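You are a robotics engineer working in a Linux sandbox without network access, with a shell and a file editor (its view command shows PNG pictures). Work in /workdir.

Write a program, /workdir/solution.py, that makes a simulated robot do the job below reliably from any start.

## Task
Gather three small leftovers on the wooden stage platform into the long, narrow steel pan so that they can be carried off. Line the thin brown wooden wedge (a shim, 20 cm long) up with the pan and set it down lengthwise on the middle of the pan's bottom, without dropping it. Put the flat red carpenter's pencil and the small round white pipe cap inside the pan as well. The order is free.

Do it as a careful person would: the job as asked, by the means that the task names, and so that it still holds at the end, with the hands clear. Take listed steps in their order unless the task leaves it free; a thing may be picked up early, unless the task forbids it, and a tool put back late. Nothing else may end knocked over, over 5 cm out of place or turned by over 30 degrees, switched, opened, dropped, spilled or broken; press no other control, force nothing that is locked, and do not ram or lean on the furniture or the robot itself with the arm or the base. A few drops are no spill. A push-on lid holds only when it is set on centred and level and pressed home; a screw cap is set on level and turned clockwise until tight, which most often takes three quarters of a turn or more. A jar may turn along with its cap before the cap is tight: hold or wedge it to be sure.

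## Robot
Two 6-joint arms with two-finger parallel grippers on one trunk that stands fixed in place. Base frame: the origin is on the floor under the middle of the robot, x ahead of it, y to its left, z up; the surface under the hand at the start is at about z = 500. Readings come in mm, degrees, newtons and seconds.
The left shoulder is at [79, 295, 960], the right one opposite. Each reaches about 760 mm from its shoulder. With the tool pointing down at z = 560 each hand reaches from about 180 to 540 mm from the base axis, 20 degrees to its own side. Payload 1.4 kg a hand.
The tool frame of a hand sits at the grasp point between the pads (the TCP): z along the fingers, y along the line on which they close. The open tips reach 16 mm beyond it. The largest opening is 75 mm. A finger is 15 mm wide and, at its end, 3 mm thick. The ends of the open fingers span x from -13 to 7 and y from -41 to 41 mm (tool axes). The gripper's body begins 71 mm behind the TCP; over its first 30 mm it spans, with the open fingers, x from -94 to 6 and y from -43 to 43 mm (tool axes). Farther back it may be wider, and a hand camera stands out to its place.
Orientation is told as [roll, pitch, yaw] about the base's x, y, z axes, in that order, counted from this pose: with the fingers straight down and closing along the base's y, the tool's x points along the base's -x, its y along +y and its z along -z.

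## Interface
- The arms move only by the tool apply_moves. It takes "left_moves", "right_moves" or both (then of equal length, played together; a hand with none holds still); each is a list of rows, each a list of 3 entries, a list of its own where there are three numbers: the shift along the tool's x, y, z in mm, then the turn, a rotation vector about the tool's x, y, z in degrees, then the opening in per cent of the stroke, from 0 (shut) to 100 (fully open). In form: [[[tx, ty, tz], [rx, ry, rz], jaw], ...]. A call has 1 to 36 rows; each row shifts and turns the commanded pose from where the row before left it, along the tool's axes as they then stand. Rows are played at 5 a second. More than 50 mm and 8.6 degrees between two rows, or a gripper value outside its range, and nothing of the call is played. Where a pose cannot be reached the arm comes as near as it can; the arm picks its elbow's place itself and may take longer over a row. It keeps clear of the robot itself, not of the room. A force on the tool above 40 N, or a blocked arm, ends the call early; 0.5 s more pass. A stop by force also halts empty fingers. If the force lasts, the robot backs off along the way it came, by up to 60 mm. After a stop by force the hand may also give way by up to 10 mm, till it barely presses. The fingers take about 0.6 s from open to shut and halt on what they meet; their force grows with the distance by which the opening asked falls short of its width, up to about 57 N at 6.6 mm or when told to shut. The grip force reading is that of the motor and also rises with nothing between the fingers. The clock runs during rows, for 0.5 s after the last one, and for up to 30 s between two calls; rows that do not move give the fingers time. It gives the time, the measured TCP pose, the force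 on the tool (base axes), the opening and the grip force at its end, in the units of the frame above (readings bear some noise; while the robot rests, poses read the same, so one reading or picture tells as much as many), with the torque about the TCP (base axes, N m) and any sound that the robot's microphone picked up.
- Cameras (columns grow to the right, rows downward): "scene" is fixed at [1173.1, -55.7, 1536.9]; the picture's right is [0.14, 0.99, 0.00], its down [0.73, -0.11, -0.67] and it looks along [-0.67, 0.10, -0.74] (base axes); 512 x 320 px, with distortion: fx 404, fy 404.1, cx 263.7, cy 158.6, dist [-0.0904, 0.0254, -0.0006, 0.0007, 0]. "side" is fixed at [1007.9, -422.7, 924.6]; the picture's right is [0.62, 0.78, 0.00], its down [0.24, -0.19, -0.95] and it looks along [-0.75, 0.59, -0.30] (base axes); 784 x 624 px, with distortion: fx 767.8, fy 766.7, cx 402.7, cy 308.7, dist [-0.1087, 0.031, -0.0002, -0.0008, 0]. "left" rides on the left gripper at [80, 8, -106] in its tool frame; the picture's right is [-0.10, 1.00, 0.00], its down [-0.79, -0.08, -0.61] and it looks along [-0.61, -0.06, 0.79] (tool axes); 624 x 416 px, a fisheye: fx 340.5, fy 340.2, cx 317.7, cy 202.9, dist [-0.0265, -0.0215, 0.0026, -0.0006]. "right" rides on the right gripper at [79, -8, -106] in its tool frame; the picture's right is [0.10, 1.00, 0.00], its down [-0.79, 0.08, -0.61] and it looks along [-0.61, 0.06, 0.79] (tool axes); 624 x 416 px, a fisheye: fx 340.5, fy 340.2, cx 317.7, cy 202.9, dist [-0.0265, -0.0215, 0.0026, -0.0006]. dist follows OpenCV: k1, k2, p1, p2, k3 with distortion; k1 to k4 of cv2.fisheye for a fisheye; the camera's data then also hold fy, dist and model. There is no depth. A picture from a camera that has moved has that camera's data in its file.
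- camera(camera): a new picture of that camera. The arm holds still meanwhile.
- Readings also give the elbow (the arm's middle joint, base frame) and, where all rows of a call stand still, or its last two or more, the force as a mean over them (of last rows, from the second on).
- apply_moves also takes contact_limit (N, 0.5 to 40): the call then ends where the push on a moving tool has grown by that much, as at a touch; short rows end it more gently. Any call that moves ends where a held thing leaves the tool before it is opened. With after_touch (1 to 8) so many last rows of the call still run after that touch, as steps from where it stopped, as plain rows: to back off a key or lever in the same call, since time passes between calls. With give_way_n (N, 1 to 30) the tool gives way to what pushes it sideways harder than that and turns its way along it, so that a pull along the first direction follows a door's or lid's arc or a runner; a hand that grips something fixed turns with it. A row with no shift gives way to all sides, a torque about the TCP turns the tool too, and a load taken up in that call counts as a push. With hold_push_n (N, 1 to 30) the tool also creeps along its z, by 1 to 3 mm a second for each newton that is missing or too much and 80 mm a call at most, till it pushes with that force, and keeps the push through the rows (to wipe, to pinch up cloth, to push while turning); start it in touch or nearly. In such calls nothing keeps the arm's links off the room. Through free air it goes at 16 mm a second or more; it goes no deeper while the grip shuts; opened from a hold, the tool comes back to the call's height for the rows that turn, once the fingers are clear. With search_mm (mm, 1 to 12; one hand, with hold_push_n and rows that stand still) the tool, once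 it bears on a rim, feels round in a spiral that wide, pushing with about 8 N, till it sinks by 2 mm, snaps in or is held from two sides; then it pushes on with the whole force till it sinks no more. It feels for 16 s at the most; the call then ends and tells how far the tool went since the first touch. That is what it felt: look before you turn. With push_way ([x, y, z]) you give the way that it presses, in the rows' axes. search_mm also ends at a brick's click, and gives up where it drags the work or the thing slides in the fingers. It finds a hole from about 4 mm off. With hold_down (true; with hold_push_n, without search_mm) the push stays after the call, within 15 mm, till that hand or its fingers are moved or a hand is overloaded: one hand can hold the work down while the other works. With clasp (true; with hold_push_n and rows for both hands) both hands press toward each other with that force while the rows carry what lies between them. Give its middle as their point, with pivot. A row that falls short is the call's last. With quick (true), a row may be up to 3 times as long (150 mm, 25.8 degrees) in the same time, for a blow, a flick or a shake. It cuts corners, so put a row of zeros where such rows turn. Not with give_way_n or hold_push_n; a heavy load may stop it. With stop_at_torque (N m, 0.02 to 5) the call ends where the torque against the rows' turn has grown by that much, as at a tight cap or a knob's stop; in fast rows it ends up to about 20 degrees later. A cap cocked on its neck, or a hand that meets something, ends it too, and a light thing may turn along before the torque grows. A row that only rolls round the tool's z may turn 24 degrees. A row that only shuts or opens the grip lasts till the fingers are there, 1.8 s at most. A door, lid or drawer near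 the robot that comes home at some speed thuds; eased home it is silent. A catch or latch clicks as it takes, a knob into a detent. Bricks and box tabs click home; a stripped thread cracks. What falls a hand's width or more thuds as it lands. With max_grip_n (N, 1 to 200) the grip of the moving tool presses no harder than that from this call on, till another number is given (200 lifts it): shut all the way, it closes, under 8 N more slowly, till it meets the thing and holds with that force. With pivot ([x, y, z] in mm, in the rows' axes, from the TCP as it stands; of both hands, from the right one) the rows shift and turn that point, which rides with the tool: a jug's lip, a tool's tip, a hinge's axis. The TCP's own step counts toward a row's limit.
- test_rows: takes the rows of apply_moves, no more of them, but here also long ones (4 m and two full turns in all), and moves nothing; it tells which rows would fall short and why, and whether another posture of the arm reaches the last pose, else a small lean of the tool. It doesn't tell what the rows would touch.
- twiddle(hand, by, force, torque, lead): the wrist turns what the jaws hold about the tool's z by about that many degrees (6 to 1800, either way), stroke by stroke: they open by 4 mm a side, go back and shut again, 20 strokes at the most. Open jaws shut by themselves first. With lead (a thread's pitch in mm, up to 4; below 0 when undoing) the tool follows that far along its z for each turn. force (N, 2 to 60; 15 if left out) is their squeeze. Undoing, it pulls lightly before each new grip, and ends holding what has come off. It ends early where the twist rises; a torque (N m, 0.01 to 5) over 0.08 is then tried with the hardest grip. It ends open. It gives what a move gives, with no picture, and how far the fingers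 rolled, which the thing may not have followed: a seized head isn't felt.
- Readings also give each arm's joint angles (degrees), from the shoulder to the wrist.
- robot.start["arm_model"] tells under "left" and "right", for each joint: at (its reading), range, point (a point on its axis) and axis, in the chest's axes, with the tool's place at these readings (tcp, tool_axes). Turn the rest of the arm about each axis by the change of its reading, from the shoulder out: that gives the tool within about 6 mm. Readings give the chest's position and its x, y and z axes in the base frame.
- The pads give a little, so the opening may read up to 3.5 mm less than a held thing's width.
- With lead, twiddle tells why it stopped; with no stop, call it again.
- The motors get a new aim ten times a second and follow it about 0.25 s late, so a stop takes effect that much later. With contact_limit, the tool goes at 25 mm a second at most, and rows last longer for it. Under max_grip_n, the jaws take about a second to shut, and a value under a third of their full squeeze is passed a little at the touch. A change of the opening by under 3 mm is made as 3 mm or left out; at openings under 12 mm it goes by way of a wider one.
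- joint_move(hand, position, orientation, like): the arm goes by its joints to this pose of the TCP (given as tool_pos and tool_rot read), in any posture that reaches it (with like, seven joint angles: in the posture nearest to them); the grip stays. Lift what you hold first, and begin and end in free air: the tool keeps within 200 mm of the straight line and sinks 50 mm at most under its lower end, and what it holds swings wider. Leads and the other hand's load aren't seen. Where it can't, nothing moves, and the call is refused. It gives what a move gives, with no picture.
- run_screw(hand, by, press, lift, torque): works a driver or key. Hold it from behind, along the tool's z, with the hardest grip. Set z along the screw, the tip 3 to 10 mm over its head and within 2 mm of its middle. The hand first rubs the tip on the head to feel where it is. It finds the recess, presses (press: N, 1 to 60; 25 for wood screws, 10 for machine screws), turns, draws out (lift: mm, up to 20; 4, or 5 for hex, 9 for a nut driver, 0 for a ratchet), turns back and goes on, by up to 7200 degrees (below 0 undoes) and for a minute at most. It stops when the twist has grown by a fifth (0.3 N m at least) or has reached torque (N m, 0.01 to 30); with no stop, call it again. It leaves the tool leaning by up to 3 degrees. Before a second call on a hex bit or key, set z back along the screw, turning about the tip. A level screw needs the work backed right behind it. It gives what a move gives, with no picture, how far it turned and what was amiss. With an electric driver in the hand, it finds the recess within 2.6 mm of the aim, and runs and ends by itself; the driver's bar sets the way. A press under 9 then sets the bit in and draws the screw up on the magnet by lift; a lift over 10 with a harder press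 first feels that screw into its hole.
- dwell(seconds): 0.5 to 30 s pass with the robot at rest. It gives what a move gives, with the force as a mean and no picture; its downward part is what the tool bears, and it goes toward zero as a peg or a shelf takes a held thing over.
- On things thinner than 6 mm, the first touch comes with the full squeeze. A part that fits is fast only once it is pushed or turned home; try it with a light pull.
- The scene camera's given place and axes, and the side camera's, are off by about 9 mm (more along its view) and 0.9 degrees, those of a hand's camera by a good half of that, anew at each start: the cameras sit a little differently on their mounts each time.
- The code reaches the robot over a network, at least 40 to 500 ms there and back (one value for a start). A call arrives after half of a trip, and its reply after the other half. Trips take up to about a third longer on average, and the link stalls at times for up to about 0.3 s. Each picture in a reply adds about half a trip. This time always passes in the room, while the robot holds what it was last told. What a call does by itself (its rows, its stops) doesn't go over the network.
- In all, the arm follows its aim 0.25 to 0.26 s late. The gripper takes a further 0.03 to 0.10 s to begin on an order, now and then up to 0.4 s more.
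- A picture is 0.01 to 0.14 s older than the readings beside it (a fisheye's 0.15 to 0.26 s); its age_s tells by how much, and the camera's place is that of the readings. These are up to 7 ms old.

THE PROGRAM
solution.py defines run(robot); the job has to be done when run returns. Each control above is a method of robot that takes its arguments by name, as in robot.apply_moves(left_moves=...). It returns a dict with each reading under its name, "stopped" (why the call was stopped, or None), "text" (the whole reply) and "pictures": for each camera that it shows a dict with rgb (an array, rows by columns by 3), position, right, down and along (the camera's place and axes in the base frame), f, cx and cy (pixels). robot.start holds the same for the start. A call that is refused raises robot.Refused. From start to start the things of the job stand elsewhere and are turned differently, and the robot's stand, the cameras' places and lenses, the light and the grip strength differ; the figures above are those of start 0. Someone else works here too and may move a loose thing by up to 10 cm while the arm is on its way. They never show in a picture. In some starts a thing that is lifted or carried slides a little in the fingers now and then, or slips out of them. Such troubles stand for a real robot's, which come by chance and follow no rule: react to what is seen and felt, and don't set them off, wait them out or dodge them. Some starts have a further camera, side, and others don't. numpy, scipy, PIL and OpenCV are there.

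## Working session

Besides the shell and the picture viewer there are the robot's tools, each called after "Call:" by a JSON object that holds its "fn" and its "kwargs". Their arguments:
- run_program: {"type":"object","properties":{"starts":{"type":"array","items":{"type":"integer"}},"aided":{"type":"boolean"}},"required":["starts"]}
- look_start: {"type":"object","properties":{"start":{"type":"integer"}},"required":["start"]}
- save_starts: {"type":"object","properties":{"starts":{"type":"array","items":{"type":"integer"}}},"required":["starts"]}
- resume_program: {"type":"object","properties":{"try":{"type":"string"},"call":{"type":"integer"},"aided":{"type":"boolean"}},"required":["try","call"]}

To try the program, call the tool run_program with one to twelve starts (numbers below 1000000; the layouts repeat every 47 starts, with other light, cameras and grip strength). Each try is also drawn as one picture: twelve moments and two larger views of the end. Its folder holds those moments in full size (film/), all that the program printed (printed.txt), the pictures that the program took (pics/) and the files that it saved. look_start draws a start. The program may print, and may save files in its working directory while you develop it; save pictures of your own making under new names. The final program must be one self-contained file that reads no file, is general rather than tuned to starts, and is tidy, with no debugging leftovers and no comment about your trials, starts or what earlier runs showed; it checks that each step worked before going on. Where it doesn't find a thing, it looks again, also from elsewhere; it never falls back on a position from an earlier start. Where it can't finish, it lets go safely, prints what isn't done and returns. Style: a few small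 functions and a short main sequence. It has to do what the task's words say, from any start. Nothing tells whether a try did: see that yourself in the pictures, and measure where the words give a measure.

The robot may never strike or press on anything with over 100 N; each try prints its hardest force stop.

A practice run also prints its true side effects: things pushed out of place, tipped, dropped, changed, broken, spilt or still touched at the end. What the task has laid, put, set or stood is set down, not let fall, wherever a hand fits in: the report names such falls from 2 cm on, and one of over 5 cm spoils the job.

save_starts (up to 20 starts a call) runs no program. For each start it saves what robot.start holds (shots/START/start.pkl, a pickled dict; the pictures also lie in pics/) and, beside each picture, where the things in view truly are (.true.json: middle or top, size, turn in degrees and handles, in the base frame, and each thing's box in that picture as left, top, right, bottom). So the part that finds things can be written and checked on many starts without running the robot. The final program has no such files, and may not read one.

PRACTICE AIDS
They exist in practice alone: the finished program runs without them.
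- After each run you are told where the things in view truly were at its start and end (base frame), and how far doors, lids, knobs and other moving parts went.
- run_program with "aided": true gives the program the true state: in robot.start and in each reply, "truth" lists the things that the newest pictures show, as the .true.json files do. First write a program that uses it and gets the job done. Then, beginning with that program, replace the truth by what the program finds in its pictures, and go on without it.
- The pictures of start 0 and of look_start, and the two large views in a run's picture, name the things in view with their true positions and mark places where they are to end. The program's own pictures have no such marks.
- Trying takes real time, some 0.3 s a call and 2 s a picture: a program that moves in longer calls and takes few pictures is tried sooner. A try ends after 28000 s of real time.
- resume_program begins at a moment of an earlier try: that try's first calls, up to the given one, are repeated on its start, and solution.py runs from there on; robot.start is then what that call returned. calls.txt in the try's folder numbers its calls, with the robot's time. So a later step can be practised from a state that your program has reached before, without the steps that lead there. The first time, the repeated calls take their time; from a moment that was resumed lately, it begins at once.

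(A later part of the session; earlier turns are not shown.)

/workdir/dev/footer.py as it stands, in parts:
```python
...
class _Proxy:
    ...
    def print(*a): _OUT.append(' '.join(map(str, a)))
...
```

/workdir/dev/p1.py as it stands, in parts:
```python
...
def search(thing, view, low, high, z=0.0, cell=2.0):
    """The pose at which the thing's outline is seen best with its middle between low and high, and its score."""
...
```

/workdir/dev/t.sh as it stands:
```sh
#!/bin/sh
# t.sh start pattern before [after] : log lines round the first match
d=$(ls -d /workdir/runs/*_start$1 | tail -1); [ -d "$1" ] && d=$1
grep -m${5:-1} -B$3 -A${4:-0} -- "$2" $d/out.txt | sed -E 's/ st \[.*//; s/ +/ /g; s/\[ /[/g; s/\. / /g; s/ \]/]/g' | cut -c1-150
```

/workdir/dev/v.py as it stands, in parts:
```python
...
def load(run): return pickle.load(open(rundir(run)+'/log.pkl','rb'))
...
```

```bash
cd /workdir; cat > dev/e11.py <<'E'
"""radial creep at touch-down"""
import sys,glob,re,pickle,numpy as np
R=[]
for d in sorted(glob.glob('runs/02[2-9]_*')):
    try: st,c,LOG=pickle.load(open(d+'/log.pkl','rb'))
    except: continue
    for l in open(d+'/out.txt'):
        if l.startswith('PLAN') and 'tool' in l: side=l.split()[3]; name=l.split()[1]
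        m=re.search(r'\] to \[(.*?)\]',l)
        if m: t=np.array(m[1].split(),float)
        if ' low ' in l: feel='feel' in l
        m=re.search(r'jaw ([\d.]+) -> ([\d.]+) .* at \[(.*?)\]',l)
        if m and feel:
            p=np.array(m[3].split(),float); o=t[:2]+c[:2]-[60,300 if side=='left' else -300]; r=np.hypot(*o); o/=r; e=p[:2]-t[:2]
            R.append((float(m[1])==0,r,e@o,e@[-o[1],o[0]],-t[4],float(m[2])<3)); feel=False
R=np.array(R)
for k in (1,0):
    for a,b in((0,380),(380,440),(440,500),(500,700)):
        s=R[(R[:,0]==k)&(R[:,1]>=a)&(R[:,1]<b)]
        if len(s): print('pick' if k else 'put',a,len(s),'radial %.1f sd %.1f max %.1f  lateral %.1f sd %.1f missed %d'%(s[:,2].mean(),s[:,2].std(),s[:,2].max(),s[:,3].mean(),s[:,3].std(),s[:,5].sum()))
E
python dev/e11.py; sh dev/t.sh 8 "fingers missed" 9 1 | cut -c1-130
```

```text
pick 0 14 radial 3.1 sd 1.9 max 6.3  lateral 0.4 sd 1.0 missed 0
pick 380 25 radial 3.5 sd 1.9 max 6.6  lateral 0.2 sd 1.1 missed 1
pick 440 62 radial 5.1 sd 3.2 max 12.2  lateral 0.1 sd 1.0 missed 0
pick 500 15 radial 7.7 sd 3.3 max 17.5  lateral -0.1 sd 1.5 missed 1
put 0 34 radial 2.1 sd 2.3 max 9.2  lateral 0.2 sd 1.1 missed 0
put 380 51 radial 3.7 sd 3.0 max 12.2  lateral 0.2 sd 1.3 missed 0
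put 440 48 radial 6.7 sd 3.5 max 14.8  lateral -0.0 sd 1.2 missed 0
put 500 15 radial 9.2 sd 2.3 max 14.4  lateral -0.4 sd 1.3 missed 0
 [16] low miss [1.1 -0.3 -0.3] [-0.2 -0.3 0] F [-1.9, 2.7, 2.6]
[17] look left at [15.8 256.2 55.3 0.1 -10 -89.4]
 [17] follow shim d [0.1 0.4] -0.7 sc 0.43 err [-100.9 -18.4] -6.9 tz 4
 [17] find shim [255 177.5] y22 sc 0.38 err [-15.9 210.8] -75.0 tz 4
 [18] to [17.2 255.5 48.3 0 -10 -89.9] miss [-0.2 -0.2 -0.3 0.1 -0 0.4] F [-3.0, 3.2, 5.0]
 [19] to [17.2 255.5 34.3 0 -10 -89.9] miss [-0.7 -0.6 -0.1 -0.1 0.2 0.3] F [-1.7, 2.1, 3.0]
 [20] to [17.2 255.5 25.3 0 -10 -89.9] miss [0.6 -0.5 0.6 -0 0.2 -0.2] F [-1.9, 2.1, 3.2]
 [21] low feel miss [0.5 -0.5 3.2] [0.6 0.7 0.2] F [-3.7, 3.5, 7.5]
 [22] jaw 0 -> 0.0 5.5N at [19.7 251.5 19.5 0 -9.7 -90.2] F [-1.2, 1.0, 6.6]
bring: the fingers missed the shim
 [23] jaw 9.0 -> 10.0 0.1N at [22.6 250.8 19.6 0.6 -9.9 -90.3] F [0.0, -0.2, 5.7]
```

```bash
cd /workdir; wc -l dev/main.py; sed -n 1,420p dev/main.py
```

```text
783 dev/main.py
"""Gathers the shim, the pipe cap and the pencil into the steel pan.

Places are given in the platform's frame: the origin is the top of its near right corner, the axes are the base's.
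The plank seams in each picture tell where the hand truly is, and things are found by their outlines. What no hand
can take into the pan directly is first brought nearer, or laid on a free spot for the other hand.
"""
from collections import Counter
from itertools import pairwise, product

import cv2
import numpy as np
from numpy.linalg import inv, norm
from scipy import ndimage
from scipy.optimize import least_squares
from scipy.spatial.transform import Rotation

PLATFORM_Z, SEAMS, SEAM_WIDTH = 500.0, 140.5 + 143.75 * np.arange(4), 3.0
PAN_FLOOR, PAN_RIM = 4.0, 78.0
STROKE, GRIP_N, TRAVEL_Z, SWEEP_GAP, COST_LIMIT = 75.0, 25, 110.0, 10, 100
CREEP = 6.0  # how far the soft arm slides outward as it feels for the ground
X, Y, Z = np.eye(3)
DOWN = np.diag([-1., 1, -1, 1])
BRIGHT, WARM, RED, BLUE = np.array([[.33, .33, .33], [1, 0, -1], [1, -1, 0], [0, 0, 1]])
FINGER_BACK = np.array([[5, .3, 15.7], [7, 2.1, 11.5], [7, 3.7, 0], [7, 6.5, -13], [7, 16, -34], [6.5, 22, -52]])
FINGER_FRONT = np.array([[5, .3, 15.7], [-8, 0, 15], [-14, 0, 5], [-26, .7, -8], [-40, 1.5, -24]])
HAND_CORNERS = np.array([[80, 0, -106], [-90, 40, -90], [-90, -40, -90], [-44, 0, -240]])
CAMERA_UNDERSIDE = np.array([[x, y, z] for x, z in ((50, -104), (90, -103), (103, -121)) for y in (-20, 20)])
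SIGHT_LINE = np.linspace([25, 0, -25], [80, 0, -106], 10)
LOOKOUTS = {"right": [(45, 130, 340, 0, 8, 0)], "left": [(120, 390, 340, 0, 12, -90), (50, 400, 340, 0, 9, 0)]}


class Trouble(Exception):
    """A step didn't work; the job looks again and goes on from what it sees."""


# Geometry

def frame(place=(0, 0, 0), turn=(0, 0, 0)):
    """A pose from a place and a rotation vector in degrees."""
    pose = np.eye(4)
    pose[:3, :3] = Rotation.from_rotvec(turn, degrees=True).as_matrix()
    pose[:3, 3] = place
    return pose


def lying(x, y, z, yaw):
    return frame((x, y, z), yaw * Z)


def tool_at(numbers):
    """A tool pose from x, y, z, roll, pitch and yaw."""
    return frame(numbers[:3], Rotation.from_euler("xyz", numbers[3:], degrees=True).as_rotvec(degrees=True)) @ DOWN


def numbers_of(tool):
    return np.r_[tool[:3, 3], Rotation.from_matrix((tool @ DOWN)[:3, :3]).as_euler("xyz", degrees=True)]


def path(poses, pace):
    """The tool poses with others between them, so that no step is longer than pace mm or 8 degrees."""
    out = poses[:1]
    for a, b in pairwise(map(numbers_of, poses)):
        count = int(max(norm(b[:3] - a[:3]) / pace, np.sum(abs(b[3:] - a[3:])) / 8)) + 1
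        out += map(tool_at, np.linspace(a, b, count + 1)[1:])
    return out


def turn_of(pose):
    return Rotation.from_matrix(pose[:3, :3]).as_rotvec(degrees=True)


def raised(pose, height):
    return frame(height * Z) @ pose


def carry(pose, points):
    """The points as moved by a pose, or by each of an array of poses."""
    return np.asarray(points, float) @ np.swapaxes(pose[..., :3, :3], -1, -2) + pose[..., None, :3, 3]


def unit(v):
    return v / (norm(v, axis=-1, keepdims=True) + 1e-12)


def oblong(length, width, z):
    return np.array([[-1, -1, 1], [1, -1, 1], [1, 1, 1], [-1, 1, 1]]) * [length / 2, width / 2, z]


def circle(radius, z):
    angle = np.radians(np.arange(0, 360, 30))
    return np.c_[radius * np.cos(angle), radius * np.sin(angle), np.full(len(angle), z)]


def sides(ring):
    return list(zip(ring, np.roll(ring, -1, 0)))


def silhouette(corners, eye):
    shadow = (corners[:, :2] - eye[:2]) / np.maximum(eye[2] - corners[:, 2:], 1)
    return corners[cv2.convexHull(np.float32(shadow), returnPoints=False)[:, 0]]


def dotted(lines, step):
    return np.concatenate([np.linspace(a, b, int(norm(b - a) / step) + 2)[1:] for a, b in lines])


# Outlines: each sample is a point, the step along the edge, a point on its inner side, and the tint that is
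# stronger there (weights of log red, green and blue).

def stroke(a, b, inside, tint, step):
    a, b = np.asarray(a, float), np.asarray(b, float)
    n = max(1, round(norm(b - a) / step))
    points = a + np.outer((np.arange(n) + .5) / n, b - a)
    return np.stack(np.broadcast_arrays(points, (b - a) / n, np.asarray(inside, float), tint), 1)


def moved(pose, outline):
    out = outline.copy()
    out[:, [0, 2]] = carry(pose, outline[:, [0, 2]])
    out[:, 1] = outline[:, 1] @ pose[:3, :3].T
    return out


def platform_outline():
    parts = [stroke((0, 0, 0), 900 * Y, X, BRIGHT, 12), stroke((0, 0, 0), 700 * X, Y, BRIGHT, 12)]
    for seam, wood in product(SEAMS, (-1, 1)):
        x = seam + wood * SEAM_WIDTH / 2
        parts.append(stroke((x, 0, 0), (x, 900, 0), (x + wood, 0, 0), BRIGHT, 12))
    return np.concatenate(parts)


def finger_outline(opening):
    one = np.concatenate([stroke(a, b, (3, 2, -12), -BRIGHT, 3)
                          for line in (FINGER_BACK, FINGER_FRONT) for a, b in pairwise(line)])
    one = moved(frame(Y * opening / 2), one)
    return np.r_[one, moved(np.diag([1., -1, 1, 1]), one)]


class Thing:
    """A convex thing, as level rings of corners. It is known by the outline of its top, in which a tint is stronger."""

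    def __init__(self, name, rings, tint, noise, yaws):
        self.name, self.rings, self.tint, self.noise, self.yaws = name, rings, tint, noise, yaws
        self.corners = np.concatenate(rings)
        self.length, self.width, self.height = np.ptp(self.corners, axis=0)

    def gap(self, x, y):
        """About how far places in the thing's frame lie outside its plan."""
        if len(self.yaws) == 1:
            return np.hypot(x, y) - self.width / 2
        return np.maximum(abs(x) - self.length / 2, abs(y) - self.width / 2)

    def outline(self, eye):
        ring = silhouette(np.concatenate(self.rings[1:]), eye)
        return np.concatenate([stroke(a, b, ring.mean(0), self.tint, 6) for a, b in sides(ring)])


PAN = Thing("pan", [oblong(274, 69, 0), oblong(308, 103, PAN_RIM)], -WARM - BRIGHT / 2, .12, range(-45, 46, 2))
SHIM = Thing("shim", [oblong(200, 34, 0), oblong(200, 34, 5)], WARM, .05, range(0, 180, 2))
PENCIL = Thing("pencil", [oblong(148, 14, 0), oblong(148, 14, 7.5)], RED / 2, .1, range(0, 180, 3))
CAP = Thing("cap", [circle(26, 0), circle(26, 29), circle(17, 36)], -WARM, .05, [0])
CUP = Thing("cup", [circle(34, 0), circle(48, 166)], -WARM, .05, [0])
THINGS = [SHIM, CAP, PENCIL]
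PLATFORM = platform_outline()


# Pictures

class View:
    """A picture with its lens and its camera's pose."""

    def __init__(self, picture):
        axes = Rotation.from_matrix(np.array([picture[k] for k in ("right", "down", "along")]).T)
        self.pose = frame(picture["position"], axes.as_rotvec(degrees=True))
        self.focal = np.array([picture["f"], picture.get("fy", picture["f"])])
        self.centre = np.array([picture["cx"], picture["cy"]])
        self.dist = np.r_[picture.get("dist", []), np.zeros(5)]
        self.fisheye = picture.get("model") == "fisheye"
        self.log = np.log(picture["rgb"].astype(np.float32) + 12)

    def pixels(self, local, field=1.0):
        x, y, z = np.moveaxis(local, -1, 0)
        k, angle = self.dist, np.arctan2(np.hypot(x, y), z)
        if self.fisheye:
            gain = angle * np.polyval([k[3], k[2], k[1], k[0], 1], angle ** 2) / (np.hypot(x, y) + 1e-9)
        else:
            gain = np.polyval([k[4], k[1], k[0], 1], np.tan(angle) ** 2) / np.maximum(z, 1)
        return np.where(angle[..., None] < field, np.stack([x * gain, y * gain], -1) * self.focal + self.centre, -99)

    def colours(self, local):
        """Log colours at points of the camera's frame; NaN where the picture doesn't show them."""
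        uv = np.float32(self.pixels(local)).reshape(len(local), -1, 2)
        return cv2.remap(self.log, uv, None, cv2.INTER_LINEAR, borderValue=[np.nan] * 3).reshape(local.shape)

    def hide(self, ring):
        points = dotted(sides(ring), 8)
        border = np.int32(self.pixels(points[points[:, 2] > 0], np.pi))
        if len(border):
            mask = cv2.fillPoly(np.zeros(self.log.shape[:2], np.uint8), [border], 1)
            self.log[cv2.dilate(mask, np.ones((5, 5))) > 0] = np.nan

    def hide_walls(self, pan):
        for low, high in zip(*map(sides, PAN.rings)):
            self.hide(carry(inv(self.pose) @ pan, [*low, *high[::-1]]))

    def hide_hand(self, mount, opening):
        root = [[7, 25, -60], [7, 25, -85], [-70, 0, -85], [-70, 1.5, -60]]
        finger = np.r_[FINGER_BACK, root, FINGER_FRONT[::-1]] + Y * opening / 2
        body = np.array([[7, -50, -60], [7, 50, -60], [7, 62, -110], [7, -62, -110]])
        for part in (finger, finger * [1, -1, 1], body):
            self.hide(carry(inv(mount), part))


def edge_profiles(view, outline, reach):
    """How much like an edge (0 to 1) the picture is at each pixel offset across each sample."""
    point, along, inside, tint = np.moveaxis(outline, 1, 0)
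    normal = unit(np.cross(point, along))
    normal *= -np.sign(np.sum(normal * inside, 1, keepdims=True))
    pixel = normal * norm(point, axis=1, keepdims=True) / view.focal[0]
    offsets = np.arange(-reach, reach + .1, .5)
    grid = (point[:, None, None] + pixel[:, None, None] * offsets[:, None, None]
            + along[:, None, None] * np.array([[-.33], [0], [.33]]))
    value = np.einsum("nsac,nc->ns", view.colours(grid), tint) / 3
    fall = np.nan_to_num(-8 * ndimage.gaussian_filter1d(value, 1.6, axis=1, order=1, truncate=2.5)).clip(0)
    return normal, offsets, fall / (fall + .15), np.isfinite(value[:, len(offsets) // 2])


def fit(view, model, prior, cov, reaches, state):
    """Lays model(state), an outline in the camera's frame, on the picture's edges, searching each reach in turn.

    Returns the state, its covariance, and for each sample that the picture shows how strong an edge it lies on.
    """
    stiffness = inv(cov)
    for reach in reaches:
        normal, offsets, strength, shown = edge_profiles(view, model(state), reach + 2)
        jac = np.stack([np.sum(normal * unit(model(state + nudge)[:, 0]), 1) * view.focal[0] * 100
                        for nudge in np.eye(len(state)) / 100], 1)
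        step, rows = np.zeros(len(state)), np.arange(len(jac))
        for window in np.geomspace(reach, reach / 5, 7):
            near = np.exp(-.5 * ((offsets - (jac @ step)[:, None]) / (window + 1.5)) ** 2)
            best = np.argmax(strength * near, 1).clip(1, len(offsets) - 2)
            before, peak, after = (strength[rows, best + k] for k in (-1, 0, 1))
            target = offsets[best] + np.clip((before - after) / np.minimum(before - 2 * peak + after, -1e-6), -1, 1) / 4
            for _ in range(2):
                weight = (peak / (1 + ((target - jac @ step) / window) ** 2)) ** 2 / (2 * window)
                hessian = stiffness + jac.T @ (jac * weight[:, None])
                step = np.linalg.solve(hessian, jac.T @ (weight * target) + stiffness @ (prior - state))
        state = state + step
    return state, inv(hessian), (peak * (abs(target - jac @ step) < 2 * window))[shown]


def best_fit(view, model, prior, cov, reaches, caution):
    """The best of several fits that begin near the prior; caution is the price of straying from it."""
    starts = [prior, *np.random.default_rng(0).multivariate_normal(prior, cov, 7)]
    return max((fit(view, model, prior, cov, reaches, start) for start in starts),
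               key=lambda found: found[2].sum() - caution * (found[0] - prior) @ inv(cov) @ (found[0] - prior))


def overhead(view, low, high, z, tint, noise, cell):
    """On a level grid: the direction in which the tint falls (x, y), and 1 where the picture doesn't show the place."""
    axes = [np.arange(a, b, cell / 2) for a, b in zip(low, high)]
    grid = np.stack(np.meshgrid(*axes, [z], indexing="ij"), -1)[:, :, 0]
    value = cv2.GaussianBlur(np.float32(view.colours(carry(inv(view.pose), grid)) @ tint), (5, 5), 1.2)
    fall = -2 * np.stack(np.gradient(value[::2, ::2]), -1)
    direction = fall / (norm(fall, axis=-1, keepdims=True) + noise)
    return np.float32(np.dstack([np.nan_to_num(direction), np.isnan(fall.sum(-1))]))


def match(field, lines, cell):
    """For each grid place, how well every one of the lines (anticlockwise round the inside) lies on an edge, up to 1."""
    logs = []
    for a, b in lines:
        cells = np.round(dotted([(a, b)], cell)[:, :2] / cell).astype(int)
        first, last = np.minimum(cells.min(0), 0), np.maximum(cells.max(0), 0)
        kernel = np.zeros(last - first + 1, np.float32)
        np.add.at(kernel, tuple((cells - first).T), 1 / len(cells))
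        outward = cv2.transform(field, (unit(np.cross(b - a, Z)) + .2 * Z)[None])
        logs.append(np.log(cv2.filter2D(outward, -1, kernel, anchor=(-first[::-1]).tolist()).clip(.05)))
    return np.exp(np.average(logs, 0, [norm(b - a) ** .5 for a, b in lines]))


def find_corner(views):
    """The platform's near right corner in the base frame, to within a few centimetres."""
    low, cell = np.array([100, -500]), 6
    field = sum(overhead(view, low, (900, 500), PLATFORM_Z, WARM, .1, cell) for view in views)
    field = cv2.GaussianBlur(field * np.float32([1, 1, 0]), (0, 0), 2)
    score = match(field, [(400 * Y, 0 * Y), (0 * X, 350 * X)], cell)[:380 // cell, :480 // cell]
    return np.r_[low + cell * np.array(np.unravel_index(score.argmax(), score.shape)), PLATFORM_Z]


def refine(thing, view, pose):
    """The pose fitted to the thing's outline in the picture, and how well that outline lies on edges, up to 1."""
    seen = inv(view.pose) @ pose
    outline = thing.outline(inv(seen)[:3, 3])
    (x, y, yaw), _, edges = best_fit(view, lambda s: moved(seen @ lying(s[0], s[1], 0, s[2]), outline),
                                     np.zeros(3), np.diag([8, 8, 2]) ** 2, (24, 12, 8), .3)
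    return pose @ lying(x, y, 0, yaw), edges.sum() / max(len(edges), len(outline) / 3)


def find(thing, views):
    """The pose on the platform in which the views together show the thing best, and a score up to 1."""
    cell = 4 if thing.width > 60 else 2.5
    margin = int(thing.length / 2 / cell + 8)
    farthest = (240, 700) if thing is CUP else (450 - thing.length / 2, 490)
    low, high = np.full(2, -margin * cell), np.add(farthest, margin * cell)
    fields = np.array([overhead(view, low, high, thing.rings[1][0, 2], thing.tint, thing.noise, cell) for view in views])
    if thing is not PAN:
        fields[:, :margin + 1] = fields[:, :, :margin + 1] = Z
    hidden = fields[..., 2:]
    field = np.dstack([fields[..., :2].sum(0) / (1 - hidden).sum(0).clip(1), hidden.min(0)])
    scores = np.array([match(field, sides(carry(frame(turn=yaw * Z), thing.rings[1])), cell)
                       for yaw in thing.yaws])[:, margin:-margin, margin:-margin]
    k, i, j = np.unravel_index(scores.argmax(), scores.shape)
    return lying(i * cell, j * cell, 0, thing.yaws[k]), scores.max()


def follow(thing, arm, scene, least):
    """Corrects the thing's pose by a picture from close by, in which a long thing's ends may be out of sight."""
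    view = arm.look()
    if thing is not PAN:
        view.hide_walls(scene[PAN])
    pose, score = refine(thing, view, scene[thing])
    if score < least:
        raise Trouble(f"the {thing.name} is not where it was")
    scene[thing] = pose
    return view


def confirm(thing, arm, scene, least):
    """The last look before a grip. It sees a long thing's end too flatly to measure it, but tells if it has gone."""
    before = scene[thing]
    view = follow(thing, arm, scene, least)
    if thing is not CAP:
        step, shift = ((inv(before) @ pose)[:2, 3] for pose in (scene[thing], find(thing, [view])[0]))
        if abs(step[1]) > 10 or abs(shift[0]) > 30 and abs(shift[1]) < 15 and not in_pan(thing, scene):
            raise Trouble(f"the {thing.name} has been moved")
        scene[thing] = scene[thing] @ frame(-step[0] * X)


# Arms

class Arm:
    """An arm with an estimate of its six joint offsets and of the platform's corner, which each picture improves."""

    def __init__(self, robot, side, corner):
        self.robot, self.side, self.reading = robot, side, robot.start
        self.outward = 1 if side == "left" else -1
        self.model = robot.start["arm_model"][side]
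        self.mount = inv(self.pose(np.zeros(9))) @ View(robot.start["pictures"][side]).pose
        self.mount_cov = np.eye(3) * 16
        self.state, self.cov = np.r_[np.zeros(6), corner], np.diag([2.] * 6 + [20, 20, 3]) ** 2
        self.jaw, self.load, self.shunned = STROKE, None, []

    def pose(self, state=None):
        state = self.state if state is None else state
        turns = np.subtract(self.reading[f"{self.side}_joint angles"], self.model["at"]) + np.insert(state[:6], 2, 0)
        pose = frame(self.reading["chest position"] - state[6:])
        for turn, axis, point in zip(turns, np.array(self.model["axis"]), np.array(self.model["point"])):
            pose = pose @ frame(point, turn * axis) @ frame(-point)
        tool = Rotation.from_matrix(np.transpose(self.model["tool_axes"]))
        return pose @ frame(self.model["tcp"], tool.as_rotvec(degrees=True))

    def as_read(self, target):
        """The pose that the arm reads when its tool is truly at the target."""
        def lack(turns):
            return inv(self.pose(self.state + np.r_[turns, 0, 0, 0])) @ target

        turns = least_squares(lambda t: np.r_[lack(t)[:3, 3], 4 * turn_of(lack(t)), t / 100], np.zeros(6), ftol=1e-3).x
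        return self.pose(np.r_[turns, self.state[6:]]) @ lack(turns)

    def opening(self):
        return self.reading[f"{self.side}_opening"]

    def room(self, tools):
        """How far each of these tool poses keeps the hand ahead of the bar across the robot's chest."""
        x, _, z = np.moveaxis(carry(tools, HAND_CORNERS) + self.state[6:], -1, 0)
        return np.min(x - 215 + np.clip(abs(z - 810) - 45, 0, None), -1)

    def wrist(self, tools):
        return carry(tools, [[-44, 0, -166.7]])[..., 0, :] + self.state[6:] - [60, 300 * self.outward, 960]

    def strain(self, tools):
        """A cost for each of these tool poses that grows near the arm's limits and where it has had trouble."""
        wrist = self.wrist(tools)
        out, along = unit(wrist * [1, 1, 0]), tools[..., :3, 2]
        pitch = np.arctan2(np.sum(along * out, -1), along[..., 2]) % (2 * np.pi)
        far, high = np.sum(wrist * out, -1) - 20 - 74 * np.sin(pitch), wrist[..., 2] - 74 * np.cos(pitch)
        span, bearing = np.hypot(far, high), np.arctan2(far, high)
        upper_arm = bearing - np.arccos(np.clip((264 ** 2 + span ** 2 - 252 ** 2) / (2 * 264 * span), -1, 1))
        forearm = np.arctan2(far - 264 * np.sin(upper_arm), high - 264 * np.cos(upper_arm)) % (2 * np.pi)
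        hinge = unit(np.cross(along, np.cross(Z, out)))
        roll = np.degrees(np.arccos(np.clip(-np.sum(hinge * tools[..., :3, 0], -1), -1, 1)))
        slack = [(507 - span) / 1.2, 88 - abs(np.degrees(pitch - forearm) - 13.8), 118 - roll,
                 self.room(tools) + 5, out[..., 0] * (far + 20) - 145]
        return (sum((np.clip(15 - s, 0, None) / 4) ** 2 + (3 * s.clip(None, 0)) ** 2 for s in slack)
                + sum(20 * np.exp(-(norm(wrist - place, axis=-1) / 50) ** 2) for place in self.shunned))

    def give_up(self, reason):
        self.shunned.append(self.wrist(self.pose()))
        raise Trouble(reason)

    def play(self, poses, **options):
        """Plays the steps from each of the tool poses to the next."""
        steps = [inv(a) @ b for a, b in pairwise(poses)]
        rows = [[step[:3, 3].tolist(), turn_of(step).tolist(), 100 * self.jaw / STROKE] for step in steps]
        for first in range(0, len(rows), 36):
            try:
                self.reading = self.robot.apply_moves(**{f"{self.side}_moves": rows[first:first + 36]},
                                                      max_grip_n=GRIP_N, **options)
            except self.robot.Refused as refusal:
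                self.give_up(refusal)
            if self.load and self.opening() < 3:
                self.load = None
                raise Trouble("the load has slipped out")
            if self.reading["stopped"] or "out of reach" in self.reading["text"] and not options:
                self.give_up(self.reading["stopped"] or "the arm fell short")

    def travel(self, *targets, pace=35):
        """Leads the tool through the targets, round the robot's chest, by about pace mm a row."""
        start = self.as_read(self.pose())
```

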